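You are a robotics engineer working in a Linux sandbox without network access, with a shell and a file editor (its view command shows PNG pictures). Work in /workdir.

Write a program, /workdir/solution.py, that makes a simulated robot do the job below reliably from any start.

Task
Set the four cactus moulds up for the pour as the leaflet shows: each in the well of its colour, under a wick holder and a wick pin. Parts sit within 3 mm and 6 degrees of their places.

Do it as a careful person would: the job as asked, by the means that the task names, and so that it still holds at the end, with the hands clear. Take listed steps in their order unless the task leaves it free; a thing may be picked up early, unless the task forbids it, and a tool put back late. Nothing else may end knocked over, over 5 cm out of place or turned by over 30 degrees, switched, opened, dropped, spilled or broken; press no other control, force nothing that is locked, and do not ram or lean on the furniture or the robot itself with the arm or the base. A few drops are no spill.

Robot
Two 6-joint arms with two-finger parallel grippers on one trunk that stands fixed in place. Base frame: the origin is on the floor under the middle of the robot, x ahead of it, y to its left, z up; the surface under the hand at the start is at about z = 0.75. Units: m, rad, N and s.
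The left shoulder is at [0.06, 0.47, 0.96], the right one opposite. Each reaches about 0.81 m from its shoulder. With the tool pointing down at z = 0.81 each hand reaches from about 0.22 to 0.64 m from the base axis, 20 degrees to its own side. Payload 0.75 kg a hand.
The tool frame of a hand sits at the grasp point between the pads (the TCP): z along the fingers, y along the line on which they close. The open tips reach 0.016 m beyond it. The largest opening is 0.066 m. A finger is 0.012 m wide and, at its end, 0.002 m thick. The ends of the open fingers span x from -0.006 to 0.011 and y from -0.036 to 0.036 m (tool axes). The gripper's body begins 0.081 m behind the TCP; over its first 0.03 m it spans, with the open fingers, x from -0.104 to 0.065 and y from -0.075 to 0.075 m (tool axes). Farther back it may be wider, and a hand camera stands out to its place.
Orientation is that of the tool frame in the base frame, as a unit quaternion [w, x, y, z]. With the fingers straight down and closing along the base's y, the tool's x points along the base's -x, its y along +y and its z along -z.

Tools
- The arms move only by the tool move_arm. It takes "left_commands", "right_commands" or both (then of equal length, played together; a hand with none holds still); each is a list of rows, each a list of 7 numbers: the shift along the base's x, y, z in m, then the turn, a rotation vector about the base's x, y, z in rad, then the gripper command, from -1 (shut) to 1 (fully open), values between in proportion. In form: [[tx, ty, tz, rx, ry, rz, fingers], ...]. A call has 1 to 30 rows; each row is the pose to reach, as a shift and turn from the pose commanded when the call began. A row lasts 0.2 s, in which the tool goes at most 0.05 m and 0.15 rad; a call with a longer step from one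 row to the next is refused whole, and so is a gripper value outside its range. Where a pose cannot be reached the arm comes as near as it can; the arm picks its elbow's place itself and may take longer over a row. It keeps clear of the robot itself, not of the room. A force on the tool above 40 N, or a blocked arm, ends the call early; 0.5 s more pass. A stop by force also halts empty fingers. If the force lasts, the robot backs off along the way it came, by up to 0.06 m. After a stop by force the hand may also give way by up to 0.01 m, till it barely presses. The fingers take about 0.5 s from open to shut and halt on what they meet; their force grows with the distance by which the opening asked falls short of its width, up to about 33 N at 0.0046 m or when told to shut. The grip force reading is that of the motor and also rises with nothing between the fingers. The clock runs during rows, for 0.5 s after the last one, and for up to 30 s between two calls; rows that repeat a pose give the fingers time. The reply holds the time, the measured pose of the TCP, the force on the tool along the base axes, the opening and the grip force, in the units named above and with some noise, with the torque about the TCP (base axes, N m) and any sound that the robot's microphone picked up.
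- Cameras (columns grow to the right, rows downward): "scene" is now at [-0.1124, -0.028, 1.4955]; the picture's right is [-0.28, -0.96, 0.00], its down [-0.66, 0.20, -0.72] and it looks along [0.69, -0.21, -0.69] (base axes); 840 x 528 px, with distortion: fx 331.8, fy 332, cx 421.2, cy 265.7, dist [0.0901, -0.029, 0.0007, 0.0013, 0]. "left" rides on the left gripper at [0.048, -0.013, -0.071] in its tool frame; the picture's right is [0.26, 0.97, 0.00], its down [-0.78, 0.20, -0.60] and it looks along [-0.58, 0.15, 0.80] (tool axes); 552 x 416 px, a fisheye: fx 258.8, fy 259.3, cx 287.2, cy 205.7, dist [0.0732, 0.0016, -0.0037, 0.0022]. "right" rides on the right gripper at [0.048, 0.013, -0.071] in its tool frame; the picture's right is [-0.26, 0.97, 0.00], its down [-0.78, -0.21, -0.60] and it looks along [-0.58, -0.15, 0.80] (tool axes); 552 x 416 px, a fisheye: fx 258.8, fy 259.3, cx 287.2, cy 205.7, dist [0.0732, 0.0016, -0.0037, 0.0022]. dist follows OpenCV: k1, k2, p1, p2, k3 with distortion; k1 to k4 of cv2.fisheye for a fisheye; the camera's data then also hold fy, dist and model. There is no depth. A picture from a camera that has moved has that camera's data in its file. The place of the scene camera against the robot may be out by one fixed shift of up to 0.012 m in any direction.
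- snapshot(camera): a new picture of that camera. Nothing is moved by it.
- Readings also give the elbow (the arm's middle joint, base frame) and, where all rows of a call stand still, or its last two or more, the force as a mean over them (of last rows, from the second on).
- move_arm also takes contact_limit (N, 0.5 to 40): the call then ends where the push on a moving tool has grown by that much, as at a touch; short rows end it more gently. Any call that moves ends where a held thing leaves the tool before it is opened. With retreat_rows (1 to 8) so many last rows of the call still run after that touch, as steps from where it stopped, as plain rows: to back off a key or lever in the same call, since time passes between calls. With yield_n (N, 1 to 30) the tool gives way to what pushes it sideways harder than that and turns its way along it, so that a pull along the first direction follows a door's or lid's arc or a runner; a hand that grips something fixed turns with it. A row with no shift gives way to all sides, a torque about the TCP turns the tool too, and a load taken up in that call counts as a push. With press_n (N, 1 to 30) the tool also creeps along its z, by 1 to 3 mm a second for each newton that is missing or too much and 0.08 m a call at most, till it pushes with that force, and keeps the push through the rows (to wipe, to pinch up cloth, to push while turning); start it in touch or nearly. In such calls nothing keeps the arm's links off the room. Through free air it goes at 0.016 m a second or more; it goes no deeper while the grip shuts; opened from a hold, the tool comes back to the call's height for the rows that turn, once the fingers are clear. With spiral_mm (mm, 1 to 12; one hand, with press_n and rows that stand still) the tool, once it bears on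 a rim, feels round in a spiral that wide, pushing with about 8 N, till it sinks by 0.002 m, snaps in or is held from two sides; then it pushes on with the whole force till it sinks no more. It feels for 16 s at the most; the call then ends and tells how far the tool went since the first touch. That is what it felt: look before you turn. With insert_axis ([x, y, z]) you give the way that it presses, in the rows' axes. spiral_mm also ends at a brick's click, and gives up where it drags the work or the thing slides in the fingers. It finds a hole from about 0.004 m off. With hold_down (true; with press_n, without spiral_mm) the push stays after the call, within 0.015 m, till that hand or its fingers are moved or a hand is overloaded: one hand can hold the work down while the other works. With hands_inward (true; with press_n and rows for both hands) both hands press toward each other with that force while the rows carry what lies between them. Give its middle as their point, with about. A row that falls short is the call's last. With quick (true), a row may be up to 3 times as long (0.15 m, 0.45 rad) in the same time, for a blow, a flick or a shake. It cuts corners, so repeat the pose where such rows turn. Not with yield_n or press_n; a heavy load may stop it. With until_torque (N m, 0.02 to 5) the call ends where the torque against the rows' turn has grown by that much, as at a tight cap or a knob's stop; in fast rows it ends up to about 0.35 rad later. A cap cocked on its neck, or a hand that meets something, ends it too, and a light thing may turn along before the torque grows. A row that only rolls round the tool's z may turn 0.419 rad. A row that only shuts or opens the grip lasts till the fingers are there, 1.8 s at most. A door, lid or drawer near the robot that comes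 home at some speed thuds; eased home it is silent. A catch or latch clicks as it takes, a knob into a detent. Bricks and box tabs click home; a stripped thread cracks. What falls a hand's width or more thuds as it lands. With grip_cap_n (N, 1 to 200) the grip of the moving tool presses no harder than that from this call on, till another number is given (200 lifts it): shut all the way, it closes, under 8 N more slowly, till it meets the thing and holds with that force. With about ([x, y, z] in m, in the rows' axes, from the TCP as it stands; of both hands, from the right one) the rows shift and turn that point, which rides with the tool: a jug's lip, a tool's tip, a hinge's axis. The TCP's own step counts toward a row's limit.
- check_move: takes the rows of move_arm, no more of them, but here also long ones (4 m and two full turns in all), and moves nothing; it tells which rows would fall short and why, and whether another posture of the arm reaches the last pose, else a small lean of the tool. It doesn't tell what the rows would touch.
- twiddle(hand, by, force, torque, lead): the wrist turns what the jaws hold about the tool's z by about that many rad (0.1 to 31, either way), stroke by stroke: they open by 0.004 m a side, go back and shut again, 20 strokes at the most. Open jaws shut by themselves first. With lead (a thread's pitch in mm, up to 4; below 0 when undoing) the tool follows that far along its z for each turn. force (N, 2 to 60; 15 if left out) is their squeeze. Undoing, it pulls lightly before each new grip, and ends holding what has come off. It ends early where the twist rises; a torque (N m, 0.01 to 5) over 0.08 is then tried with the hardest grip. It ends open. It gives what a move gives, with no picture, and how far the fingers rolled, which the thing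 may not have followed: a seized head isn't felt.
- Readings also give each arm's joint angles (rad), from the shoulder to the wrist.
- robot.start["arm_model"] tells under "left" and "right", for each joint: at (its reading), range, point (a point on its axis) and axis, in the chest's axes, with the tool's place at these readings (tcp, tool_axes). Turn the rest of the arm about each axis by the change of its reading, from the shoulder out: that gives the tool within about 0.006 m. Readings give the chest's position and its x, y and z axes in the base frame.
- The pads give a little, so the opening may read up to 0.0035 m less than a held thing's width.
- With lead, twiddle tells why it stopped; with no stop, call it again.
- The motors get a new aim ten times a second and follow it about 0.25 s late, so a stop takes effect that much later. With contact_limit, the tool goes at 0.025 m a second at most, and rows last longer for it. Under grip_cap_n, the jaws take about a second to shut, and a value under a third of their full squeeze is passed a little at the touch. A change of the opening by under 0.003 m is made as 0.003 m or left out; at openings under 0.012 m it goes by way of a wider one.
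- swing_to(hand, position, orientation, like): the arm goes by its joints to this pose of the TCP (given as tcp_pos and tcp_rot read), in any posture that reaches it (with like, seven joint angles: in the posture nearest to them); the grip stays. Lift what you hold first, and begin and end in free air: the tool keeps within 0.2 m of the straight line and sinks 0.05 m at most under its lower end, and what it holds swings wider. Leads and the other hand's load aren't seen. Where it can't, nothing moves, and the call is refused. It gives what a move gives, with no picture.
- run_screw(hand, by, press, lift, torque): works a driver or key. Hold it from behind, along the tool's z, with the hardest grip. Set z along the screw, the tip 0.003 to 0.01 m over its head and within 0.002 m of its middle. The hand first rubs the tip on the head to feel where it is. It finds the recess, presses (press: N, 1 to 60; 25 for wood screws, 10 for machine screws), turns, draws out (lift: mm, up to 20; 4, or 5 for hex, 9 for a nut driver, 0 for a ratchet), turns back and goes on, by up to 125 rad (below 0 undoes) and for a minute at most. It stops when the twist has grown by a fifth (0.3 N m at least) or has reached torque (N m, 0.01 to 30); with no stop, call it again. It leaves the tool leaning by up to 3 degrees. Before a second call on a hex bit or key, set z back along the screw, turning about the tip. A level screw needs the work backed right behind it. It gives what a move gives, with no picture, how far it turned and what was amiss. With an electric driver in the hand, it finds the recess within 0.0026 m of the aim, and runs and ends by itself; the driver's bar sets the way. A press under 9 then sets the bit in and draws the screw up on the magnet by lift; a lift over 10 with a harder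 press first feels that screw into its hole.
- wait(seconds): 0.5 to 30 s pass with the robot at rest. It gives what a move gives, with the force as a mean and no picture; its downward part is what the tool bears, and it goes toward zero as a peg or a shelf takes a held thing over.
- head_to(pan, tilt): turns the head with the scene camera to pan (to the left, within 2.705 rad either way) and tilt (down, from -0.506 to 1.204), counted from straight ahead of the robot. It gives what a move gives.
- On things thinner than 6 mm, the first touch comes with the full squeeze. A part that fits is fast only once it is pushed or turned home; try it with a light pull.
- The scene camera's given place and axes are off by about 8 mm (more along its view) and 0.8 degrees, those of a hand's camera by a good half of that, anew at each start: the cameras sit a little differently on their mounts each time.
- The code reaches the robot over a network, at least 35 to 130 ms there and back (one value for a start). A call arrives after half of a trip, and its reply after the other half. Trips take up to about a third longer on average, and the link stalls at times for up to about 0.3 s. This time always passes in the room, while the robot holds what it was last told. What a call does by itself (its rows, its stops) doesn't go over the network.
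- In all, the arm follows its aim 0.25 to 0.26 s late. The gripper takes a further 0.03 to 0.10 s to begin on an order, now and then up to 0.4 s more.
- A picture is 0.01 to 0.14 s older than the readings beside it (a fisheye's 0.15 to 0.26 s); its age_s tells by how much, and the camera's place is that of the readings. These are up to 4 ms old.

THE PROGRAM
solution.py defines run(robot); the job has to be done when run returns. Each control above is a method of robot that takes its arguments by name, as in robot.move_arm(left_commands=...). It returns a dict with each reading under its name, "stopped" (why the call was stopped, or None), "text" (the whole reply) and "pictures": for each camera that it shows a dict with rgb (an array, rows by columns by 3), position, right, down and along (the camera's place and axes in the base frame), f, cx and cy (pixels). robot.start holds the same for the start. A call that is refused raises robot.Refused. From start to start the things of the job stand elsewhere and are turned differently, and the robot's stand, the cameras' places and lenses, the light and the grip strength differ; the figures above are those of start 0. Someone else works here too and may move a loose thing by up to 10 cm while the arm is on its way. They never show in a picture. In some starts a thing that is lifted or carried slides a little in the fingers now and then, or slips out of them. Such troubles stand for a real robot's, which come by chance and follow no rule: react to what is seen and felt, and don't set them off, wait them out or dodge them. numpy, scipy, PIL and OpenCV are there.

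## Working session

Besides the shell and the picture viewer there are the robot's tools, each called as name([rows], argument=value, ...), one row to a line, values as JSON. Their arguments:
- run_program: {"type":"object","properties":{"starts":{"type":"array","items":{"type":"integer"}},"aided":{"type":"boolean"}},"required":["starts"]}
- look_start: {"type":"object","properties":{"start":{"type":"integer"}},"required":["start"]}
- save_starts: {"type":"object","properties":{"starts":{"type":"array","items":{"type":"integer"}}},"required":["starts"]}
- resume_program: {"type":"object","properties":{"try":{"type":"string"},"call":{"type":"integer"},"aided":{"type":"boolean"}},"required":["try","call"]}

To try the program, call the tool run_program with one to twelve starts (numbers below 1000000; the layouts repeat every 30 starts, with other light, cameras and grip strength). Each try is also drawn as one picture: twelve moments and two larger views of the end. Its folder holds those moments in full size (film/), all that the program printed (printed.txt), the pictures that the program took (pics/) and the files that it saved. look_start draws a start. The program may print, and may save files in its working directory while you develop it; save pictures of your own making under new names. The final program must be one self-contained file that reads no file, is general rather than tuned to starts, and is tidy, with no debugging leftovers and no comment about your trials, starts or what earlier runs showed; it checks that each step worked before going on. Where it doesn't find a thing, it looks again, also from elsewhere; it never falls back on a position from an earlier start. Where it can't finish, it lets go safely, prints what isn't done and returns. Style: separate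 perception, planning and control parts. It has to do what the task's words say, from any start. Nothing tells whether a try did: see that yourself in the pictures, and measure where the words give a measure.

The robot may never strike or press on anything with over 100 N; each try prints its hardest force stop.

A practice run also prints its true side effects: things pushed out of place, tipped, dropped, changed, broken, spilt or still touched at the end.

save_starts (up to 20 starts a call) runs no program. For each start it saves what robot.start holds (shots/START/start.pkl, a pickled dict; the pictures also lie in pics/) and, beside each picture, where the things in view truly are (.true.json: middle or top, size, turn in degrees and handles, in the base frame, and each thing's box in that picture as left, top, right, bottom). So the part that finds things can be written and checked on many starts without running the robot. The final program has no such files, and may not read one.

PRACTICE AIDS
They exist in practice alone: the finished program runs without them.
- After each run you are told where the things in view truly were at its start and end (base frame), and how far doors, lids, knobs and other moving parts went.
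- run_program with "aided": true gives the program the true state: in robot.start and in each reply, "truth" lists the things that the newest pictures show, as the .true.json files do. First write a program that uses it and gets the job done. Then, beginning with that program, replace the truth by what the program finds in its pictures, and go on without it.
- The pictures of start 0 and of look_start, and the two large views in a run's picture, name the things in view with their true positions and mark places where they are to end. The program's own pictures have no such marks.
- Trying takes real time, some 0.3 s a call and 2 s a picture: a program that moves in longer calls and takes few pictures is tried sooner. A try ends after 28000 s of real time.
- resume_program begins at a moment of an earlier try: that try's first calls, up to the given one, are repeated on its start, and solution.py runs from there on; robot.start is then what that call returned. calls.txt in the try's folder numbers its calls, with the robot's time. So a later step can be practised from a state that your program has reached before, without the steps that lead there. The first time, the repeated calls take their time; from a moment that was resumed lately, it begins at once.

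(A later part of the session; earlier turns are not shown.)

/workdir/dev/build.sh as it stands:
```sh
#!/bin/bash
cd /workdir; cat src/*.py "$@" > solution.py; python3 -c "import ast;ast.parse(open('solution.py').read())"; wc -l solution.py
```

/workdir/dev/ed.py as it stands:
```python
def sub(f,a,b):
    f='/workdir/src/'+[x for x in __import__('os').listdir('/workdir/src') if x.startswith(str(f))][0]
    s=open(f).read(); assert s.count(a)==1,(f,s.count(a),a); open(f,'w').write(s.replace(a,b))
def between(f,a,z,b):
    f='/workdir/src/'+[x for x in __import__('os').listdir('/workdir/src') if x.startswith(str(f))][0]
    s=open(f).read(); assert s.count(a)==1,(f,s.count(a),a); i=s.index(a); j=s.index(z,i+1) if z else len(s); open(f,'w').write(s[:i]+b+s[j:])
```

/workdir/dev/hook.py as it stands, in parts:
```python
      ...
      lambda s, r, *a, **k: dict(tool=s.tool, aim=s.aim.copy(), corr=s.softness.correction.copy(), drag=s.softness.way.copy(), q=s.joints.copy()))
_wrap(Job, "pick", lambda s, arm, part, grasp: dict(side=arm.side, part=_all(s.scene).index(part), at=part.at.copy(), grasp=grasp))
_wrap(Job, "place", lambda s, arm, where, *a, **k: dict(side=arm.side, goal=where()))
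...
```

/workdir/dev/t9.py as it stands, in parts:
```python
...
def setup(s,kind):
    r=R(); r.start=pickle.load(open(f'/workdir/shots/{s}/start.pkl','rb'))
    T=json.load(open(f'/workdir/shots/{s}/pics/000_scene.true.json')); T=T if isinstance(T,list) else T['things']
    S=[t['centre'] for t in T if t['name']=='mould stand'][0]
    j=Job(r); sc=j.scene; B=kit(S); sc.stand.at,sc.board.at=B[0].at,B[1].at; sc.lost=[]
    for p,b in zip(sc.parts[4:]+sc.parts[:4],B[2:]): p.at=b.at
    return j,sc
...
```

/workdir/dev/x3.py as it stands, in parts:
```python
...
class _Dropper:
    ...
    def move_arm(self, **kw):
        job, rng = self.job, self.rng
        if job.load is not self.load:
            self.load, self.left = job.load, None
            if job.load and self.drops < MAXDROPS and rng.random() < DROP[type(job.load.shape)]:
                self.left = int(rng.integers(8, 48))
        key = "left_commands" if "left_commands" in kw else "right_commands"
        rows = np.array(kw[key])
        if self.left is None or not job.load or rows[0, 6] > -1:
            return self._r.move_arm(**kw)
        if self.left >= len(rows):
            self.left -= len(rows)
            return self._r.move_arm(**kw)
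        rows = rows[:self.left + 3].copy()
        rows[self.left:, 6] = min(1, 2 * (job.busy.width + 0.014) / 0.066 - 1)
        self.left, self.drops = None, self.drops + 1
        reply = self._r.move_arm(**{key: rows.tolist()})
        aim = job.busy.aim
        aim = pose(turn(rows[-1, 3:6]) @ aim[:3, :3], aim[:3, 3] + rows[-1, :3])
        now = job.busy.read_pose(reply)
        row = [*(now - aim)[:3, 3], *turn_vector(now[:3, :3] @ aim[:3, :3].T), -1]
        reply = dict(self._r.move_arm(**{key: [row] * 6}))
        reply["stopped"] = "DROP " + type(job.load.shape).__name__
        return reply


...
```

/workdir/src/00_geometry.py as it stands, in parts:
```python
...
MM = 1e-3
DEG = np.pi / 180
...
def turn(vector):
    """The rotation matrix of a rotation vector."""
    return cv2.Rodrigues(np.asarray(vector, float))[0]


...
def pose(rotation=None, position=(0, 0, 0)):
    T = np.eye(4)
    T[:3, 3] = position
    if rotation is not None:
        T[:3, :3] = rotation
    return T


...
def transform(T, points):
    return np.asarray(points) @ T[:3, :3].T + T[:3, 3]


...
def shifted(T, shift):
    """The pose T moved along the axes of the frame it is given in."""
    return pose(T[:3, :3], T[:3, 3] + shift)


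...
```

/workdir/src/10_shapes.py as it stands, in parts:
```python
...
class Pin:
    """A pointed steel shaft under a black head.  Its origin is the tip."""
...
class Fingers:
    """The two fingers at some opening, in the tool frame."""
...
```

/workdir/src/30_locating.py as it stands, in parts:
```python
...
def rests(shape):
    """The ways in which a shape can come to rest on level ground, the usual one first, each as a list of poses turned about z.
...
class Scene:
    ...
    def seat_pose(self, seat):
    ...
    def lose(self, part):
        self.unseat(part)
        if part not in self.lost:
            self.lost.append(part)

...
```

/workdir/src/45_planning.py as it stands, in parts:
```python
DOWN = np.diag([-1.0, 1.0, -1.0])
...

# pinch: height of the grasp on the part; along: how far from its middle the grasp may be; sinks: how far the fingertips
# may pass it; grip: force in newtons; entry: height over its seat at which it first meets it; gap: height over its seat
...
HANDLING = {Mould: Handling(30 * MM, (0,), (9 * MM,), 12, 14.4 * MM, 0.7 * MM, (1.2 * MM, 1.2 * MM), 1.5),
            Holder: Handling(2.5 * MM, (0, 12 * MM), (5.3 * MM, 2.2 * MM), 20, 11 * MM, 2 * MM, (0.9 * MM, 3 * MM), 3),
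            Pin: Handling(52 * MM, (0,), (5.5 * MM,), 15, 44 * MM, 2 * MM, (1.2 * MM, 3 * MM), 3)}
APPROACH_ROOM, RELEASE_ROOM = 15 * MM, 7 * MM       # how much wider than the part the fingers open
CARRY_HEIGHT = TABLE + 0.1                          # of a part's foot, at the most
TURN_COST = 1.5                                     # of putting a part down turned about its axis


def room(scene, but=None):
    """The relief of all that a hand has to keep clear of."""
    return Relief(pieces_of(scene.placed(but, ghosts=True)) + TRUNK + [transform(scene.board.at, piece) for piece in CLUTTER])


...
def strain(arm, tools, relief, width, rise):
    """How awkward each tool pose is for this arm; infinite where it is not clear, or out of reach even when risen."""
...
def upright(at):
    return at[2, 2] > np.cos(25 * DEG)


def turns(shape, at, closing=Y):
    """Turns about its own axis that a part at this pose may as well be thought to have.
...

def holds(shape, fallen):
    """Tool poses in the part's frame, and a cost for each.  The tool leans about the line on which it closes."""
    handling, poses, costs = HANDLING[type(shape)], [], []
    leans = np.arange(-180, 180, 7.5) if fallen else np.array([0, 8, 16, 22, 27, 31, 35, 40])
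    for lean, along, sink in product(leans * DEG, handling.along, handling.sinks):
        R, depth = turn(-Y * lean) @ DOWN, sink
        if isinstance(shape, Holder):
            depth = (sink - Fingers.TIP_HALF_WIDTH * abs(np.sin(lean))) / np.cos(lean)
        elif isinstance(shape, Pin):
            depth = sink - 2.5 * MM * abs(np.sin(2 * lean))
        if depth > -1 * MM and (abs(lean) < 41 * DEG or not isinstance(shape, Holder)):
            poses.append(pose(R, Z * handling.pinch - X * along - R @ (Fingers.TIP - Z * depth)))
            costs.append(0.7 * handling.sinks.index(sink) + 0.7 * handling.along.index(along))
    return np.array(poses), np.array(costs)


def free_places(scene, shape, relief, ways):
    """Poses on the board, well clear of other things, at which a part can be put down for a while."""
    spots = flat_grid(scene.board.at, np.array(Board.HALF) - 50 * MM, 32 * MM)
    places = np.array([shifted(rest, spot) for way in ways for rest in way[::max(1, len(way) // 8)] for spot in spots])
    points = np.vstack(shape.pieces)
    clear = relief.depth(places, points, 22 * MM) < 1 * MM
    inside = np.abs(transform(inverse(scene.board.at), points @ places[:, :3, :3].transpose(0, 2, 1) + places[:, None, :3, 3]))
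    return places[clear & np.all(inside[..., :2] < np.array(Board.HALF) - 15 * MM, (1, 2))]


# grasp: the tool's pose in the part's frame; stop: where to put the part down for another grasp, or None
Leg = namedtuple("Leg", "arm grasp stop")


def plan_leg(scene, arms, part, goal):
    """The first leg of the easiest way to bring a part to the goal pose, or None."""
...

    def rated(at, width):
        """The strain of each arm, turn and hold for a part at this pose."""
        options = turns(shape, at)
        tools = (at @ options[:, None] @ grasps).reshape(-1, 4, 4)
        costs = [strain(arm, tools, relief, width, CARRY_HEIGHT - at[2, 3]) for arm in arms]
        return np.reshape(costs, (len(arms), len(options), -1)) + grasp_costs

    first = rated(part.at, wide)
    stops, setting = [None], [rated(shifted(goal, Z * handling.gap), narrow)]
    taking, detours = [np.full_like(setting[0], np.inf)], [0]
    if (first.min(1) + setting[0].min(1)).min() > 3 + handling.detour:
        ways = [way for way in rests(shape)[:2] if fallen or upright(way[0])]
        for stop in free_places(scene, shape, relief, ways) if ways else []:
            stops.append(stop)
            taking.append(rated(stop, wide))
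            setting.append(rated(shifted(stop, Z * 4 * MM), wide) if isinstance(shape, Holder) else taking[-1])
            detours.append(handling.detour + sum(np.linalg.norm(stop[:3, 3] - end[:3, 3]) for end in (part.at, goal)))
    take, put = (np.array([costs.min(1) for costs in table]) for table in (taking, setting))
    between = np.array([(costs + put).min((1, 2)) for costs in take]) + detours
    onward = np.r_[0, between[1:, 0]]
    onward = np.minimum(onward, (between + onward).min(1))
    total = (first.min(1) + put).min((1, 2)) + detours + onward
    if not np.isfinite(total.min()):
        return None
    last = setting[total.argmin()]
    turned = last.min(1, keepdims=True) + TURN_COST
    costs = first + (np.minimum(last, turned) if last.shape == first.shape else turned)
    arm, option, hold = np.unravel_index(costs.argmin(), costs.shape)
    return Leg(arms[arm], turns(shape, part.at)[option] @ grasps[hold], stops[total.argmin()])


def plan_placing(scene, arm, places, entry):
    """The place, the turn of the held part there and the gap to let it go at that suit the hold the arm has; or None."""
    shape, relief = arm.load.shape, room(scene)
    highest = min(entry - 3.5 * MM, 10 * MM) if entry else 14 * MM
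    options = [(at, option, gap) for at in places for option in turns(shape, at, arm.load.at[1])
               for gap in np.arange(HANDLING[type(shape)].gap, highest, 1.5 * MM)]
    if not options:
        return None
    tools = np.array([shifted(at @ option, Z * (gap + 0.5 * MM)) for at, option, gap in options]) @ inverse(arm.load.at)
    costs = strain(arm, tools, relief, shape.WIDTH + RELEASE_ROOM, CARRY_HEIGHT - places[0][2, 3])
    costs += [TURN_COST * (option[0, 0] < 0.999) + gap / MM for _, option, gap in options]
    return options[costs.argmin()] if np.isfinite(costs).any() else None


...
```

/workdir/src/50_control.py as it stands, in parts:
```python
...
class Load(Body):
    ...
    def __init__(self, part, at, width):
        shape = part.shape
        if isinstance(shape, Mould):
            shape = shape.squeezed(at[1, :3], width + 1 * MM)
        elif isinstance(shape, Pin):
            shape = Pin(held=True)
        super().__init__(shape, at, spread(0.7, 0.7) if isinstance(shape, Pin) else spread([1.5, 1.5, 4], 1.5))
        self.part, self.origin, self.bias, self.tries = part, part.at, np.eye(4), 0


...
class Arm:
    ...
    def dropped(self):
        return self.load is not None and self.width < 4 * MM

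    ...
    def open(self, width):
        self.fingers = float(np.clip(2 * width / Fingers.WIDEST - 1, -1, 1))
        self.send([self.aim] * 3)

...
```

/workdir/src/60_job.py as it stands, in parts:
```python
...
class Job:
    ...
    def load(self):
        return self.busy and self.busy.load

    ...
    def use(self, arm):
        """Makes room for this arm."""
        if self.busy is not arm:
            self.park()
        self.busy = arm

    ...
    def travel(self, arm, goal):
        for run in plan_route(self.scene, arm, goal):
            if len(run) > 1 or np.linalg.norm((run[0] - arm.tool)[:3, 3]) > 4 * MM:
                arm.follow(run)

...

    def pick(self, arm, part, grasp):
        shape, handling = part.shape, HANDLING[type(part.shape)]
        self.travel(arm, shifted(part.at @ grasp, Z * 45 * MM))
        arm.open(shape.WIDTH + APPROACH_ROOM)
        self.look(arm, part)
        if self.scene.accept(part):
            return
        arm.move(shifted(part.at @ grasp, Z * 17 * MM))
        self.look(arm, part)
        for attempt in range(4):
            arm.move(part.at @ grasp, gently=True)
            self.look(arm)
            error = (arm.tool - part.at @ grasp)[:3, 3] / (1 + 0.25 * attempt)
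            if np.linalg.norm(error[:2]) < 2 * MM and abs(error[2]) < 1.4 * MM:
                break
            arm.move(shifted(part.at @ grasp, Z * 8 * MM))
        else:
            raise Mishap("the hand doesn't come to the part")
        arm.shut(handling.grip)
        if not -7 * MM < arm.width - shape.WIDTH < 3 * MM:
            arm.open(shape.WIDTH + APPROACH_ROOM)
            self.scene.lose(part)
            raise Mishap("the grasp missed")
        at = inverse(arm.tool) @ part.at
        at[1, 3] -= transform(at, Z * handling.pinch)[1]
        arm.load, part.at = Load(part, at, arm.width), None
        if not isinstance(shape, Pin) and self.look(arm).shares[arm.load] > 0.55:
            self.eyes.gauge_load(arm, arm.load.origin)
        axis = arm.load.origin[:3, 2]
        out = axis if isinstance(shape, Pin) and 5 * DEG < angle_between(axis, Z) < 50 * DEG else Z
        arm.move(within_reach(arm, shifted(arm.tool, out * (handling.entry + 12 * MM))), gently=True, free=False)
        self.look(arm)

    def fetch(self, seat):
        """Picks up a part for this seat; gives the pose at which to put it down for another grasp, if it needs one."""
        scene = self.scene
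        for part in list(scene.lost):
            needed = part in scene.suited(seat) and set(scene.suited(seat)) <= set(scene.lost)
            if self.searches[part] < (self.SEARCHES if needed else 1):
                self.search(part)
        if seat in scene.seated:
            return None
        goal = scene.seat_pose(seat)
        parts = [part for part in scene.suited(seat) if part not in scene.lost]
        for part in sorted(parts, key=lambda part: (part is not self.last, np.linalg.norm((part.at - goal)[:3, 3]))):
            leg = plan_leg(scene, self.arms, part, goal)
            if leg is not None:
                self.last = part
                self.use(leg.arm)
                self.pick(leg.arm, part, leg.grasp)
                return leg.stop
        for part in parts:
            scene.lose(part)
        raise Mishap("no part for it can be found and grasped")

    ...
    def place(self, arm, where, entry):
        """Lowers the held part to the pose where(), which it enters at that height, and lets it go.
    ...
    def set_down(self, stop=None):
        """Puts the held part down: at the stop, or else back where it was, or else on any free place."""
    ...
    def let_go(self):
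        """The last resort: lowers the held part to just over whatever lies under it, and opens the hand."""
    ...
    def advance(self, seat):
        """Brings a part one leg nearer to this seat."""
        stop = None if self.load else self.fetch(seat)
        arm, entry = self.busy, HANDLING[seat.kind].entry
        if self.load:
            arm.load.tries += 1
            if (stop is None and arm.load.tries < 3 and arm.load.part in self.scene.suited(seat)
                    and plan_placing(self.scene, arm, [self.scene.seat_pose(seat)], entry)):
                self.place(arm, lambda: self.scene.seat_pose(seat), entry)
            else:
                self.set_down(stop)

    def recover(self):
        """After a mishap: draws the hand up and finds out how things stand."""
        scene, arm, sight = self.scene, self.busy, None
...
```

```bash
cd /workdir; export OMP_NUM_THREADS=1; cat > /tmp/e9.py <<'EOF'
exec(open('/workdir/dev/ed.py').read())
sub(45,'''APPROACH_ROOM, RELEASE_ROOM = 15 * MM, 7 * MM       # how much wider than the part the fingers open
''','''APPROACH_ROOM, RELEASE_ROOM = 15 * MM, 7 * MM       # how much wider than the part the fingers open
TIGHT_ROOM = 6 * MM                                 # the same, for a part that is hemmed in
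''')
between(45,'''def holds(''','''def free_places''','''def holds(shape, fallen, tight):
    """Tool poses in the part's frame, and a cost for each.  The tool leans about the line on which it closes.

    In a tight place it may also take a holder by an end, and a lying part with one finger higher than the other.
    """
    handling, flat, poses, costs = HANDLING[type(shape)], isinstance(shape, Holder), [], []
    leans = np.arange(-180, 180, 7.5) if fallen else np.array([0, 8, 16, 22, 27, 31, 35, 40])
    alongs = handling.along + ((25 * MM, -25 * MM, 45 * MM, -45 * MM) if tight and flat else ())
    rolls = (0, -20 * DEG, 20 * DEG) if tight and fallen and not flat else (0,)
    for lean, along, roll, sink in product(leans * DEG, alongs, rolls, handling.sinks):
        R, depth = turn(Z * roll) @ turn(-Y * lean) @ DOWN, sink
        if flat:
            depth = (sink - Fingers.TIP_HALF_WIDTH * abs(np.sin(lean))) / np.cos(lean)
        elif isinstance(shape, Pin):
            depth = sink - 2.5 * MM * abs(np.sin(2 * lean)) - 10 * MM * abs(np.sin(roll))
        if (depth > -1 * MM and abs(lean) < 41 * DEG) if flat else depth > 1 * MM:
            poses.append(pose(R, Z * handling.pinch - X * along - R @ (Fingers.TIP - Z * depth)))
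            costs.append(0.7 * (handling.sinks.index(sink) + alongs.index(along) + 2 * bool(roll)))
    return np.array(poses), np.array(costs)


''')
sub(45,'''# grasp: the tool's pose in the part's frame; stop: where to put the part down for another grasp, or None
Leg = namedtuple("Leg", "arm grasp stop")


def plan_leg(scene, arms, part, goal):''','''# grasp: the tool's pose in the part's frame; opening: of the fingers as they come to it;
# stop: where to put the part down for another grasp, or None
Leg = namedtuple("Leg", "arm grasp opening stop")


def plan_leg(scene, arms, part, goal, tight=False):''')
sub(45,'''holds(shape, fallen)
    wide, narrow = min(shape.WIDTH + APPROACH_ROOM, Fingers.WIDEST), shape.WIDTH + RELEASE_ROOM
''','''holds(shape, fallen, tight)
    wide, narrow = min(shape.WIDTH + APPROACH_ROOM, Fingers.WIDEST), shape.WIDTH + RELEASE_ROOM
    opening = shape.WIDTH + TIGHT_ROOM if tight else wide
''')
sub(45,'''    first = rated(part.at, wide)
''','''    first = rated(part.at, opening)
''')
sub(45,'''    if (first.min(1) + setting[0].min(1)).min() > 3 + handling.detour:
''','''    if np.isfinite(first.min()) and (first.min(1) + setting[0].min(1)).min() > 3 + handling.detour:
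''')
sub(45,'''    if not np.isfinite(total.min()):
        return None
''','''    if not np.isfinite(total.min()):
        return None if tight else plan_leg(scene, arms, part, goal, True)
''')
sub(45,'''@ grasps[hold], stops[total.argmin()])''','''@ grasps[hold], opening, stops[total.argmin()])''')
sub(60,'''    def pick(self, arm, part, grasp):
        shape, handling = part.shape, HANDLING[type(part.shape)]
        self.travel(arm, shifted(part.at @ grasp, Z * 45 * MM))
        arm.open(shape.WIDTH + APPROACH_ROOM)
''','''    def pick(self, part, leg):
        arm, grasp, shape, handling = leg.arm, leg.grasp, part.shape, HANDLING[type(part.shape)]
        self.use(arm)
        self.travel(arm, shifted(part.at @ grasp, Z * 45 * MM))
        arm.open(leg.opening)
''')
sub(60,'''            arm.open(shape.WIDTH + APPROACH_ROOM)
            self.scene.lose(part)''','''            arm.open(leg.opening)
            self.scene.lose(part)''')
sub(60,'''                self.use(leg.arm)
                self.pick(leg.arm, part, leg.grasp)
''','''                self.pick(part, leg)
''')
EOF
python3 /tmp/e9.py; sed -i 's/lambda s, arm, part, grasp: dict(side=arm.side, part=_all(s.scene).index(part), at=part.at.copy(), grasp=grasp)/lambda s, part, leg: dict(side=leg.arm.side, part=_all(s.scene).index(part), at=part.at.copy(), grasp=leg.grasp, opening=leg.opening)/' dev/hook.py; ( (python3 dev/t9.py H 0 100;python3 dev/t9.py M 1 30; python3 dev/t9.py M 2 10) > /tmp/a0 2>&1 & (python3 dev/t9.py P 0 60) > /tmp/a1 2>&1; wait); cat /tmp/a0 /tmp/a1
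```

```text
H 0 no plan 5 of 100 4:-7,-176,2/-2 3:43,-149,24/16 1:38,-149,24/10 6:35,-144,24/17 2:36,6,24/12 0.4s each
M 1 no plan 3 of 30 1:-17,95,47/-141 2:-5,133,47/-83 1:-27,157,47/-22 1.4s each
M 2 no plan 3 of 10 3:9,-66,41/169 2:-81,-91,20/111 3:6,239,20/-48 2.1s each
P 0 no plan 18 of 60 1:-110,-143,6/-18 3:-45,-175,6/-28 1:-101,-222,6/127 6:-13,-174,6/105 4:-48,-174,6/137 2:-49,-322,6/93 1:-13,86,28/6 2:-108,-188,6/110 2:-154,-239,6/23 1:-99,-156,6/109 4:-67,-84,6/63 3:-66,-74,6/-71 6:-106,-208,6/82 2:-25,-144,28/156 4:47,100,28/41 6:-55,-171,6/-48 6:-103,-149,6/-63 2:15,5,28/29 0.5s each
```

```bash
cd /workdir; export OMP_NUM_THREADS=1; cat > /tmp/e10.py <<'EOF'
exec(open('/workdir/dev/ed.py').read())
between(45,'''def holds(''','''def free_places''','''def holds(shape, fallen, tight):
    """Tool poses in the part's frame, the width between the fingers and a cost for each.

    The tool leans about the line on which it closes.  In a tight place it may also take a holder by an end,
    a lying pin by its shaft, and a lying part with one finger higher than the other.
    """
    handling, flat, found = HANDLING[type(shape)], isinstance(shape, Holder), []
    leans = np.arange(-180, 180, 7.5) if fallen else np.array([0, 8, 16, 22, 27, 31, 35, 40])
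    spots = handling.spots + (handling.last_spots if tight and (flat or fallen) else [])
    rolls = (0, -22 * DEG, 22 * DEG) if tight and fallen and not flat else (0,)
    for lean, spot, roll, sink in product(leans * DEG, spots, rolls, handling.sinks):
        R, depth, width, possible = turn(Z * roll) @ turn(-Y * lean) @ DOWN, sink, shape.WIDTH, True
        if flat:
            depth = (sink - Fingers.TIP_HALF_WIDTH * abs(np.sin(lean))) / np.cos(lean)
            possible = depth > -1 * MM and abs(lean) < 41 * DEG
        elif isinstance(shape, Pin):
            on_shaft = spot[2] * MM < Pin.SHAFT
            width = 6 * MM if on_shaft else width
            depth = sink - 2.5 * MM * abs(np.sin(2 * lean)) - (width + TIGHT_ROOM) / 2 * abs(np.sin(roll))
            possible = depth > 1 * MM and (abs(np.cos(lean)) < 0.55 or not on_shaft)
        if possible:
            found.append((pose(R, np.array(spot) * MM - R @ (Fingers.TIP - Z * depth)), width,
                          0.7 * (handling.sinks.index(sink) + spots.index(spot) + 2 * bool(roll))))
    return [np.array(column) for column in zip(*found)]


''')
between(45,'''# pinch: height''','''APPROACH_ROOM,''','''# spots: where on the part it is pinched, in mm; last_spots: where else, if it is hemmed in; sinks: how far the fingertips
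# may pass that spot; grip: force in newtons; entry: height over its seat at which it first meets it; gap: height over its
# seat at which it is let go; play: how well it has to be lined up, before it enters and just after; detour: cost of
# putting it down for another grasp
Handling = namedtuple("Handling", "spots last_spots sinks grip entry gap play detour")
HANDLING = {
    Mould: Handling([(0, 0, 30)], [], (9 * MM,), 12, 14.4 * MM, 0.7 * MM, (1.2 * MM, 1.2 * MM), 1.5),
    Holder: Handling([(0, 0, 2.5), (-12, 0, 2.5)], [(x, 0, 2.5) for x in (-25, 25, -45, 45)], (5.3 * MM, 2.2 * MM),
                     20, 11 * MM, 2 * MM, (0.9 * MM, 3 * MM), 3),
    Pin: Handling([(0, 0, 52)], [(0, 0, 27), (0, 0, 17), (0, 0, 7)], (5.5 * MM,), 15, 44 * MM, 2 * MM, (1.2 * MM, 3 * MM), 3),
}
''')
between(45,'''# grasp: the tool's pose in the part's frame; opening''','''    take, put =''','''# grasp: the tool's pose in the part's frame; width: of the part there; opening: of the fingers as they come to it;
# stop: where to put the part down for another grasp, or None
Leg = namedtuple("Leg", "arm grasp width opening stop")


def plan_leg(scene, arms, part, goal, tight=False):
    """The first leg of the easiest way to bring a part to the goal pose, or None."""
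    shape, relief, fallen = part.shape, room(scene, part), not upright(part.at)
    handling, (grasps, widths, grasp_costs) = HANDLING[type(shape)], holds(shape, fallen, tight)
    spare = TIGHT_ROOM if tight else APPROACH_ROOM

    def rated(at, spare):
        """The strain of each arm, turn and hold for a part at this pose, with the fingers so much wider than it."""
        options = turns(shape, at)
        costs = np.empty((len(arms), len(options), len(grasps)))
        for (k, arm), width in product(enumerate(arms), set(widths)):
            tools = (at @ options[:, None] @ grasps[widths == width]).reshape(-1, 4, 4)
            costs[k][:, widths == width] = strain(arm, tools, relief, width + spare, CARRY_HEIGHT - at[2, 3]).reshape(len(options), -1)
        return costs + grasp_costs

    first = rated(part.at, spare)
    stops, setting = [None], [rated(shifted(goal, Z * handling.gap), RELEASE_ROOM)]
    taking, detours = [np.full_like(setting[0], np.inf)], [0]
    if np.isfinite(first.min()) and (first.min(1) + setting[0].min(1)).min() > 3 + handling.detour:
        for stop in free_places(scene, shape, relief, [way for way in rests(shape)[:2] if fallen or upright(way[0])]):
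            stops.append(stop)
            taking.append(rated(stop, APPROACH_ROOM))
            setting.append(rated(shifted(stop, Z * 4 * MM), APPROACH_ROOM) if isinstance(shape, Holder) else taking[-1])
            detours.append(handling.detour + sum(np.linalg.norm(stop[:3, 3] - end[:3, 3]) for end in (part.at, goal)))
''')
sub(45,'''@ grasps[hold], opening, stops[total.argmin()])''','''@ grasps[hold], widths[hold], widths[hold] + spare, stops[total.argmin()])''')
sub(45,'''for way in ways for rest in way[::max(1, len(way) // 8)] for spot in spots])
''','''for way in ways for rest in way[::max(1, len(way) // 8)] for spot in spots]).reshape(-1, 4, 4)
''')
sub(60,'''arm.width - shape.WIDTH < 3 * MM''','''arm.width - leg.width < 3 * MM''')
sub(60,'''        at[1, 3] -= transform(at, Z * handling.pinch)[1]
''','''        at[1, 3] -= transform(at, Z * transform(grasp, Fingers.TIP)[2])[1]     # the fingers have centred it
''')
sub(50,'''self.load is not None and self.width < 4 * MM''','''self.load is not None and self.width < self.load.width - 8 * MM''')
sub(50,'''        self.part, self.origin, self.bias, self.tries = part, part.at, np.eye(4), 0''','''        self.part, self.origin, self.width, self.bias, self.tries = part, part.at, width, np.eye(4), 0''')
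sub(60,'''                self.place(arm, lambda: self.scene.seat_pose(seat), entry)
            else:
                self.set_down(stop)
''','''                self.place(arm, lambda: self.scene.seat_pose(seat), entry)
            elif arm.load.tries < 6:
                self.set_down(stop)
            else:
                self.let_go()
''')
EOF
python3 /tmp/e10.py; grep -n "pinch\b" src/*.py | grep handling; ( (python3 dev/t9.py H 0 50; python3 dev/t3.py 3 4 22 6) > /tmp/a0 2>&1 & (python3 dev/t9.py P 0 60) > /tmp/a1 2>&1; wait); cat /tmp/a0 /tmp/a1
```

```text
H 0 no plan 2 of 50 4:-7,-176,2/-2 3:43,-149,24/16 0.4s each
3 [0.415, -0.12] MpuR16/45>45~94 MyeR27/67>-45~95T MblL22/-157>-45~96T MpiL8/-45>-45~93 HpiR8/0>0~95 HblR0/0>0~87 HyeR0/0>0~78 HpuR0/0>0~70 PpiR8/59>59~93 PblR8/75>75~83 PyeR0/29>29~79 PpuR0/14>14~71 t 0.3
4 [0.515, -0.22] MpuR16/45>45~88 MyeR22/45>45~95 MblR27/44>44~94 MpiL16/-45>-45~89@-107,233 MpiR16/45>45~89 HpiR8/0>0~93 HblR8/0>0~85 HyeR8/0>0~79 HpuR8/0>0~74 PpiR8/45>45~93 PblR8/29>29~85 PyeR8/14>14~79 PpuR8/14>14~74 t 0.5
22 [0.465, -0.02] MpuL8/-45>-45~81@-140,41 MpuR8/45>45~88 MyeL27/-45>-45~95 MblL8/-45>-45~95 MpiL8/-22>-22~86 HpiR8/0>100~87@-107,9 HpiL8/-80>180~94 HblR27/0>0~96 HyeR8/0>0~92 HpuR8/0>0~83 PpiL40/-75>-75~96 PblR22/75>75~94 PyeR8/45>45~91 PpuR8/45>45~82 t 1.6
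6 [0.515, -0.12] MpuR27/44>44~95 MyeL16/-45>-45~88@-140,105 MyeR8/45>45~87 MblL8/-45>-45~86@-140,137 MblR16/45>45~90 MpiL22/-45>-45~95 HpiR8/0>119~85@-107,41 HpiL31/-60>0~96T HblR16/0>0~92 HyeR8/0>0~87 HpuR8/0>0~80 PpiR22/45>45~95 PblR16/59>59~90 PyeR8/29>29~87 PpuR8/29>29~80 t 1.7
P 0 no plan 2 of 60 6:-106,-208,6/82 2:15,5,28/29 1.6s each
```

```bash
cd /workdir; export OMP_NUM_THREADS=1; cat > /tmp/e11.py <<'EOF'
exec(open('/workdir/dev/ed.py').read())
sub(60,'''        at[1, 3] -= transform(at, Z * transform(grasp, Fingers.TIP)[2])[1]     # the fingers have centred it
''','''        at[1, 3] -= transform(at @ grasp, Fingers.TIP)[1]       # the fingers have centred it
''')
sub(45,'''    spare = TIGHT_ROOM if tight else APPROACH_ROOM

    def rated(at, spare):
        """The strain of each arm, turn and hold for a part at this pose, with the fingers so much wider than it."""
        options = turns(shape, at)
''','''    spare, keeps_turn = TIGHT_ROOM if tight else APPROACH_ROOM, isinstance(shape, Mould) and not (fallen or tight)
    if keeps_turn:      # its turns count as so many holds, and a hold lasts for the whole leg
        grasps = (turns(shape, goal)[:, None] @ grasps).reshape(-1, 4, 4)
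        widths, grasp_costs = np.resize(widths, len(grasps)), np.resize(grasp_costs, len(grasps))

    def rated(at, spare):
        """The strain of each arm, turn and hold for a part at this pose, with the fingers so much wider than it."""
        options = turns(shape, at)[:1 if keeps_turn else None]
''')
sub(45,'''last.min(1, keepdims=True) + TURN_COST''','''last.min(1, keepdims=True) + handling.turning''')
sub(45,'''[TURN_COST * (option[0, 0] < 0.999) + gap / MM for''','''[handling.turning * (option[0, 0] < 0.999) + gap / MM for''')
sub(45,'''    shape, relief = arm.load.shape, room(scene)
    highest''','''    shape, relief, handling = arm.load.shape, room(scene), HANDLING[type(arm.load.shape)]
    highest''')
sub(45,'''np.arange(HANDLING[type(shape)].gap, highest''','''np.arange(handling.gap, highest''')
sub(45,'''TURN_COST = 1.5                                     # of putting a part down turned about its axis
''','')
between(45,'''# spots: where on''','''APPROACH_ROOM,''','''# spots: where on the part it is pinched, in mm; last_spots: where else, if it is hemmed in; sinks: how far the fingertips
# may pass that spot; grip: force in newtons; entry: height over its seat at which it first meets it; gap: height over its
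# seat at which it is let go; play: how well it has to be lined up, before it enters and just after; detour: cost of
# putting it down for another grasp; turning: cost of putting it down turned about its axis
Handling = namedtuple("Handling", "spots last_spots sinks grip entry gap play detour turning")
HANDLING = {
    Mould: Handling(spots=[(0, 0, 30)], last_spots=[], sinks=(9 * MM,), grip=12,
                    entry=14.4 * MM, gap=0.7 * MM, play=(1.2 * MM, 1.2 * MM), detour=1.5, turning=6),
    Holder: Handling(spots=[(0, 0, 2.5), (-12, 0, 2.5)], last_spots=[(x, 0, 2.5) for x in (-25, 25, -45, 45)],
                     sinks=(5.3 * MM, 2.2 * MM), grip=20, entry=11 * MM, gap=2 * MM, play=(0.9 * MM, 3 * MM), detour=3, turning=1.5),
    Pin: Handling(spots=[(0, 0, 52)], last_spots=[(0, 0, z) for z in (27, 17, 7)], sinks=(5.5 * MM,), grip=15,
                  entry=44 * MM, gap=2 * MM, play=(1.2 * MM, 3 * MM), detour=3, turning=1.5),
}
''')
EOF
python3 /tmp/e11.py; ( python3 dev/t3.py 0 1 2 3 4 6 > /tmp/a0 2>&1 & python3 dev/t3.py 10 17 22 27 28 > /tmp/a1 2>&1; wait); cat /tmp/a0 /tmp/a1 | sed 's/ Hpi.*//'; python3 dev/t9.py Mm 0 100; python3 - <<'EOF'
exec(open('/workdir/dev/t9.py').read().split('\nif __name__')[0])
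j,sc=setup(3,'P'); print(free_places(sc,Pin(),room(sc),[]).shape)
EOF
```

```text
0 [0.415, -0.07] MpuL8/-67>-67~82@-107,73 MpuR8/45>45~84 MyeL8/-45>-45~83@-107,73 MyeR8/45>45~84 MblL16/-45>-45~92 MpiL8/-45>-45~86
1 [0.465, -0.07] MpuL8/-45>-45~87@-107,73 MpuR8/45>45~88 MyeL8/-45>-45~87@-107,73 MyeR8/45>45~88 MblL8/-67>-67~82@-107,105 MblR16/45>45~89 MpiL8/-45>-45~92
2 [0.415, -0.02] MpuL8/-67>-67~80@-107,41 MpuR8/45>45~86 MyeL22/-45>-45~93 MblL8/-45>-45~90 MpiL8/-45>-45~80
3 [0.415, -0.12] MpuR16/45>45~94 MyeL8/-45>-45~85@-107,105 MyeR8/45>45~81 MblL8/-67>-67~80@-107,137 MblR8/45>45~86 MpiL8/-45>-45~93
4 [0.515, -0.22] MpuR16/45>45~88 MyeR22/45>45~95 MblR27/44>44~94 MpiL16/-45>-45~89@-107,233 MpiR16/45>45~89
6 [0.515, -0.12] MpuR27/44>44~95 MyeL16/-45>-45~88@-140,105 MyeR8/45>45~87 MblL8/-45>-45~86@-140,137 MblR16/45>45~90 MpiL22/-45>-45~95
10 [0.465, -0.12] MpuR22/45>45~94 MyeL8/-45>-45~89@-107,105 MyeR8/45>45~85 MblL8/-45>-45~82@-140,137 MblR8/45>45~88 MpiL16/-45>-45~93
17 [0.465, -0.22] MpuR8/45>45~88 MyeR16/45>45~93 MblR16/45>45~96 MpiL8/-45>-45~88@-107,233 MpiR8/45>45~89
22 [0.465, -0.02] MpuL8/-45>-45~89@-107,9 MpuR8/45>45~86 MyeL27/-45>-45~95 MblL8/-45>-45~95 MpiL8/-22>-22~86
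27 [0.465, -0.17] MpuR16/45>45~90 MyeR22/45>45~96 MblL8/-45>-45~87@-107,169 MblR8/45>45~87 MpiL27/-45>-45~93
28 [0.415, -0.17] MpuR8/45>45~91 MyeR16/45>45~94 MblL8/-67>-67~78@-107,201 MblR8/45>45~88 MpiL16/-45>-45~95
Mm 0 no plan 0 of 100  0.1s each
(0, 4, 4)
```

```bash
cd /workdir; sed -i 's/^DROP = .*/DROP = {Mould: 0.2, Holder: 0.3, Pin: 0.7}/; s/int(rng.integers(8, 48))/int(rng.integers(*{Mould: (24, 46), Holder: (22, 44), Pin: (30, 46)}[type(job.load.shape)]))/; s/^MAXDROPS = .*/MAXDROPS = 6/' dev/x3.py; dev/build.sh dev/x3.py dev/hook.py
```

```text
2299 solution.py
```

run_program(starts=[38,33,44,55], aided=true)

```text
start 38: the program ran to its end; ended at 1722 s after 947 calls; force stops 0; side effects: none; picture: runs/025_start38/film.png
truly, at the start (base frame, m): pink cactus mould middle [0.465, 0.235, 0.779], turned -90.0 degrees; three-hole wick holder middle [0.465, -0.28, 0.773], turned -90.0 degrees; wick pin middle [0.335, -0.24, 0.792], turned -90.0 degrees; blue cactus mould middle [0.365, 0.235, 0.779], turned -90.0 degrees; three-hole wick holder middle [0.465, -0.32, 0.773], turned -90.0 degrees; wick pin middle [0.335, -0.29, 0.792], turned -90.0 degrees; yellow cactus mould middle [0.465, 0.147, 0.779], turned -90.0 degrees; three-hole wick holder middle [0.465, -0.36, 0.773], turned -90.0 degrees; wick pin middle [0.335, -0.34, 0.792], turned -90.0 degrees; purple cactus mould middle [0.365, 0.147, 0.779], turned -90.0 degrees; three-hole wick holder middle [0.465, -0.4, 0.773], turned -90.0 degrees; wick pin middle [0.335, -0.39, 0.792], turned -90.0 degrees; cactus mould board middle [0.405, -0.07, 0.778], turned -90.0 degrees; mould stand middle [0.465, -0.07, 0.789], turned -90.0 degrees; seven-cup succulent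 mould middle [0.611, -0.113, 0.836], turned -80.0 degrees; kitchen scale tare button middle [0.589, 0.02, 0.769], slid to -0.0 (shut 0.0, open 0.002)
truly, at the end (base frame, m): pink cactus mould middle [0.466, 0.05, 0.787], turned -90.0 degrees; three-hole wick holder middle [0.465, 0.049, 0.81], turned 90.0 degrees; wick pin middle [0.471, -0.003, 0.788], turned 93.0 degrees; blue cactus mould middle [0.466, -0.03, 0.787], turned -90.0 degrees; three-hole wick holder middle [0.465, -0.03, 0.81], turned -90.0 degrees; wick pin middle [0.464, 0.049, 0.799], turned -55.0 degrees; yellow cactus mould middle [0.464, -0.11, 0.787], turned -90.0 degrees; three-hole wick holder middle [0.465, -0.111, 0.81], turned -90.0 degrees; wick pin middle [0.465, -0.03, 0.799], turned -89.0 degrees; purple cactus mould middle [0.466, -0.19, 0.787], turned -90.0 degrees; three-hole wick holder middle [0.465, -0.19, 0.81], turned -89.0 degrees; wick pin middle [0.464, -0.11, 0.799], turned -88.0 degrees; small flower mould middle [0.585, -0.583, 0.756], turned -65.0 degrees; cactus mould middle [0.588, -0.638, 0.769], turned -90.0 degrees; flat daisy mould middle [0.623, -0.511, 0.755], turned -77.0 degrees; ink pad middle [0.65, 0.495, 0.758], turned -90.0 degrees
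truly, parts that move: kitchen scale tare button slides from 0 (shut) to 2 (open) mm: -0 at the start, -0 to -0 on the way, -0 at the end; tool case lid turns from 0 (shut) to 100 (open) degrees: -0 at the start, -0 to -0 on the way, -0 at the end
38 advance: a part isn't where it was
338 advance: right arm stopped: DROP Holder
374 advance: right arm stopped: DROP Holder
402 advance: right arm stopped: DROP Pin
439 advance: right arm stopped: DROP Pin
463 advance: a part isn't where it was
530 advance: left arm stopped: DROP Pin
563 advance: left arm stopped: DROP Pin
663 advance: no part for it can be found and grasped
680 advance: no part for it can be found and grasped
704 advance: no part for it can be found and grasped
724 advance: no part for it can be found and grasped
743 advance: no part for it can be found and grasped
759 advance: no part for it can be found and grasped
947 not done: pin at purple well
calls 947 cpu 166 mishaps 22

start 33: the program ran to its end; ended at 1066 s after 620 calls; force stops 0; side effects: none; picture: runs/025_start33/film.png
truly, at the start (base frame, m): pink cactus mould middle [0.415, 0.185, 0.779], turned -90.0 degrees; three-hole wick holder middle [0.415, -0.33, 0.773], turned -90.0 degrees; wick pin middle [0.285, -0.29, 0.792], turned -90.0 degrees; blue cactus mould middle [0.315, 0.185, 0.779], turned -90.0 degrees; three-hole wick holder middle [0.415, -0.37, 0.773], turned -90.0 degrees; wick pin middle [0.285, -0.34, 0.792], turned -90.0 degrees; yellow cactus mould middle [0.415, 0.097, 0.779], turned -90.0 degrees; three-hole wick holder middle [0.415, -0.41, 0.773], turned -90.0 degrees; wick pin middle [0.285, -0.39, 0.792], turned -90.0 degrees; purple cactus mould middle [0.315, 0.097, 0.779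], turned -90.0 degrees; three-hole wick holder middle [0.415, -0.45, 0.773], turned -90.0 degrees; wick pin middle [0.285, -0.44, 0.792], turned -90.0 degrees; mould stand middle [0.415, -0.12, 0.789], turned -90.0 degrees; cactus mould board middle [0.355, -0.12, 0.778], turned -90.0 degrees; seven-cup succulent mould middle [0.561, -0.163, 0.836], turned -80.0 degrees; kitchen scale tare button middle [0.539, -0.03, 0.769], slid to -0.0 (shut 0.0, open 0.002)
truly, at the end (base frame, m): pink cactus mould middle [0.416, 0.0, 0.787], turned -90.0 degrees; three-hole wick holder middle [0.415, 0.0, 0.81], turned -90.0 degrees; wick pin middle [0.415, 0.001, 0.799], turned -51.0 degrees; blue cactus mould middle [0.416, -0.08, 0.787], turned -90.0 degrees; three-hole wick holder middle [0.415, -0.08, 0.81], turned -90.0 degrees; wick pin middle [0.415, -0.08, 0.799], turned -90.0 degrees; yellow cactus mould middle [0.416, -0.16, 0.787], turned -90.0 degrees; three-hole wick holder middle [0.415, -0.16, 0.81], turned -90.0 degrees; wick pin middle [0.415, -0.16, 0.799], turned -90.0 degrees; purple cactus mould middle [0.416, -0.24, 0.787], turned -90.0 degrees; three-hole wick holder middle [0.415, -0.24, 0.81], turned -90.0 degrees; wick pin middle [0.415, -0.241, 0.799], turned -91.0 degrees; small flower mould middle [0.535, -0.633, 0.756], turned -65.0 degrees; flat daisy mould middle [0.573, -0.561, 0.755], turned -77.0 degrees; cactus mould middle [0.538, -0.688, 0.769], turned -90.0 degrees; ink pad middle [0.6, 0.445, 0.758], turned -90.0 degrees
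truly, parts that move: kitchen scale tare button slides from 0 (shut) to 2 (open) mm: -0 at the start, -0 to -0 on the way, -0 at the end; tool case lid turns from 0 (shut) to 100 (open) degrees: -0 at the start, -0 to -0 on the way, -0 at the end
58 advance: left arm stopped: DROP Mould
92 advance: right arm stopped: DROP Mould
240 advance: left arm stopped: DROP Mould
389 advance: right arm stopped: DROP Pin
419 advance: right arm stopped: DROP Pin
449 advance: right arm stopped: DROP Pin
calls 620 cpu 86 mishaps 6

start 44: the program ran to its end; ended at 1243 s after 677 calls; force stops 0; side effects: none; picture: runs/025_start44/film.png
truly, at the start (base frame, m): pink cactus mould middle [0.515, 0.185, 0.779], turned -90.0 degrees; three-hole wick holder middle [0.515, -0.33, 0.773], turned -90.0 degrees; wick pin middle [0.385, -0.29, 0.792], turned -90.0 degrees; blue cactus mould middle [0.415, 0.185, 0.779], turned -90.0 degrees; three-hole wick holder middle [0.515, -0.37, 0.773], turned -90.0 degrees; wick pin middle [0.385, -0.34, 0.792], turned -90.0 degrees; yellow cactus mould middle [0.515, 0.097, 0.779], turned -90.0 degrees; three-hole wick holder middle [0.515, -0.41, 0.773], turned -90.0 degrees; wick pin middle [0.385, -0.39, 0.792], turned -90.0 degrees; purple cactus mould middle [0.415, 0.097, 0.779], turned -90.0 degrees; three-hole wick holder middle [0.515, -0.45, 0.773], turned -90.0 degrees; wick pin middle [0.385, -0.44, 0.792], turned -90.0 degrees; cactus mould board middle [0.455, -0.12, 0.778], turned -90.0 degrees; mould stand middle [0.515, -0.12, 0.789], turned -90.0 degrees; seven-cup succulent mould middle [0.661, -0.163, 0.836], turned -80.0 degrees; kitchen scale tare button middle [0.639, -0.03, 0.769],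 slid to -0.0 (shut 0.0, open 0.002)
truly, at the end (base frame, m): pink cactus mould middle [0.515, -0.001, 0.787], turned -90.0 degrees; three-hole wick holder middle [0.515, 0.0, 0.81], turned -90.0 degrees; wick pin middle [0.514, 0.0, 0.799], turned -83.0 degrees; blue cactus mould middle [0.515, -0.08, 0.787], turned -90.0 degrees; three-hole wick holder middle [0.514, -0.08, 0.81], turned -90.0 degrees; wick pin middle [0.514, -0.081, 0.799], turned -90.0 degrees; yellow cactus mould middle [0.515, -0.161, 0.787], turned -90.0 degrees; three-hole wick holder middle [0.514, -0.161, 0.81], turned -90.0 degrees; wick pin middle [0.515, -0.161, 0.799], turned -91.0 degrees; purple cactus mould middle [0.515, -0.24, 0.787], turned -89.0 degrees; three-hole wick holder middle [0.514, -0.24, 0.81], turned -90.0 degrees; wick pin middle [0.514, -0.239, 0.799], turned -180.0 degrees; small flower mould middle [0.635, -0.633, 0.756], turned -65.0 degrees
truly, parts that move: kitchen scale tare button slides from 0 (shut) to 2 (open) mm: -0 at the start, -0 to -0 on the way, -0 at the end; tool case lid turns from 0 (shut) to 100 (open) degrees: -0 at the start, -0 to -0 on the way, -0 at the end
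352 advance: right arm stopped: DROP Pin
443 advance: right arm stopped: DROP Pin
489 advance: right arm stopped: DROP Pin
509 advance: a part isn't where it was
541 advance: right arm stopped: DROP Pin
596 advance: right arm stopped: DROP Pin
621 advance: right arm stopped: DROP Pin
calls 677 cpu 114 mishaps 7

start 55: the program ran to its end; ended at 1459 s after 778 calls; force stops 0; side effects: none; picture: runs/025_start55/film.png
truly, at the start (base frame, m): pink cactus mould middle [0.515, 0.085, 0.779], turned -90.0 degrees; three-hole wick holder middle [0.515, -0.43, 0.773], turned -90.0 degrees; wick pin middle [0.385, -0.39, 0.792], turned -90.0 degrees; blue cactus mould middle [0.415, 0.085, 0.779], turned -90.0 degrees; three-hole wick holder middle [0.515, -0.47, 0.773], turned -90.0 degrees; wick pin middle [0.385, -0.44, 0.792], turned -90.0 degrees; yellow cactus mould middle [0.515, -0.003, 0.779], turned -90.0 degrees; three-hole wick holder middle [0.515, -0.51, 0.773], turned -90.0 degrees; wick pin middle [0.385, -0.49, 0.792], turned -90.0 degrees; purple cactus mould middle [0.415, -0.003, 0.779], turned -90.0 degrees; three-hole wick holder middle [0.515, -0.55, 0.773], turned -90.0 degrees; wick pin middle [0.385, -0.54, 0.792], turned -90.0 degrees; cactus mould board middle [0.455, -0.22, 0.778], turned -90.0 degrees; mould stand middle [0.515, -0.22, 0.789], turned -90.0 degrees; kitchen scale tare button middle [0.639, -0.13, 0.769], slid to -0.0 (shut 0.0, open 0.002); seven-cup succulent mould middle [0.661, -0.263, 0.836], turned -80.0 degrees
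truly, at the end (base frame, m): pink cactus mould middle [0.516, -0.1, 0.787], turned -90.0 degrees; three-hole wick holder middle [0.515, -0.1, 0.81], turned -90.0 degrees; wick pin middle [0.515, -0.181, 0.799], turned -63.0 degrees; blue cactus mould middle [0.515, -0.18, 0.787], turned 22.0 degrees; three-hole wick holder middle [0.515, -0.18, 0.81], turned -90.0 degrees; wick pin middle [0.515, -0.26, 0.799], turned -90.0 degrees; yellow cactus mould middle [0.516, -0.26, 0.787], turned -91.0 degrees; three-hole wick holder middle [0.515, -0.26, 0.81], turned -90.0 degrees; wick pin middle [0.514, -0.34, 0.799], turned -89.0 degrees; purple cactus mould middle [0.514, -0.34, 0.787], turned -90.0 degrees; three-hole wick holder middle [0.514, -0.34, 0.81], turned -90.0 degrees; wick pin middle [0.385, -0.54, 0.792], turned -90.0 degrees; cactus mould board middle [0.455, -0.22, 0.778], turned -90.0 degrees; mould stand middle [0.515, -0.22, 0.789], turned -90.0 degrees
truly, parts that move: kitchen scale tare button slides from 0 (shut) to 2 (open) mm: -0 at the start, -0 to -0 on the way, -0 at the end; tool case lid turns from 0 (shut) to 100 (open) degrees: -0 at the start, -0 to -0 on the way, -0 at the end
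66 advance: a part isn't where it was
317 advance: right arm stopped: DROP Holder
371 advance: right arm stopped: DROP Pin
401 advance: right arm stopped: DROP Pin
414 advance: a part isn't where it was
447 advance: right arm stopped: DROP Pin
458 advance: part has come to sit too badly in fingers
473 advance: a part isn't where it was
502 advance: right arm stopped: DROP Pin
540 advance: a part isn't where it was
594 advance: right arm stopped: DROP Pin
613 advance: a part isn't where it was
654 advance: right camera doesn't show kit where it should be
778 not done: pin at pink well
calls 778 cpu 136 mishaps 13
```

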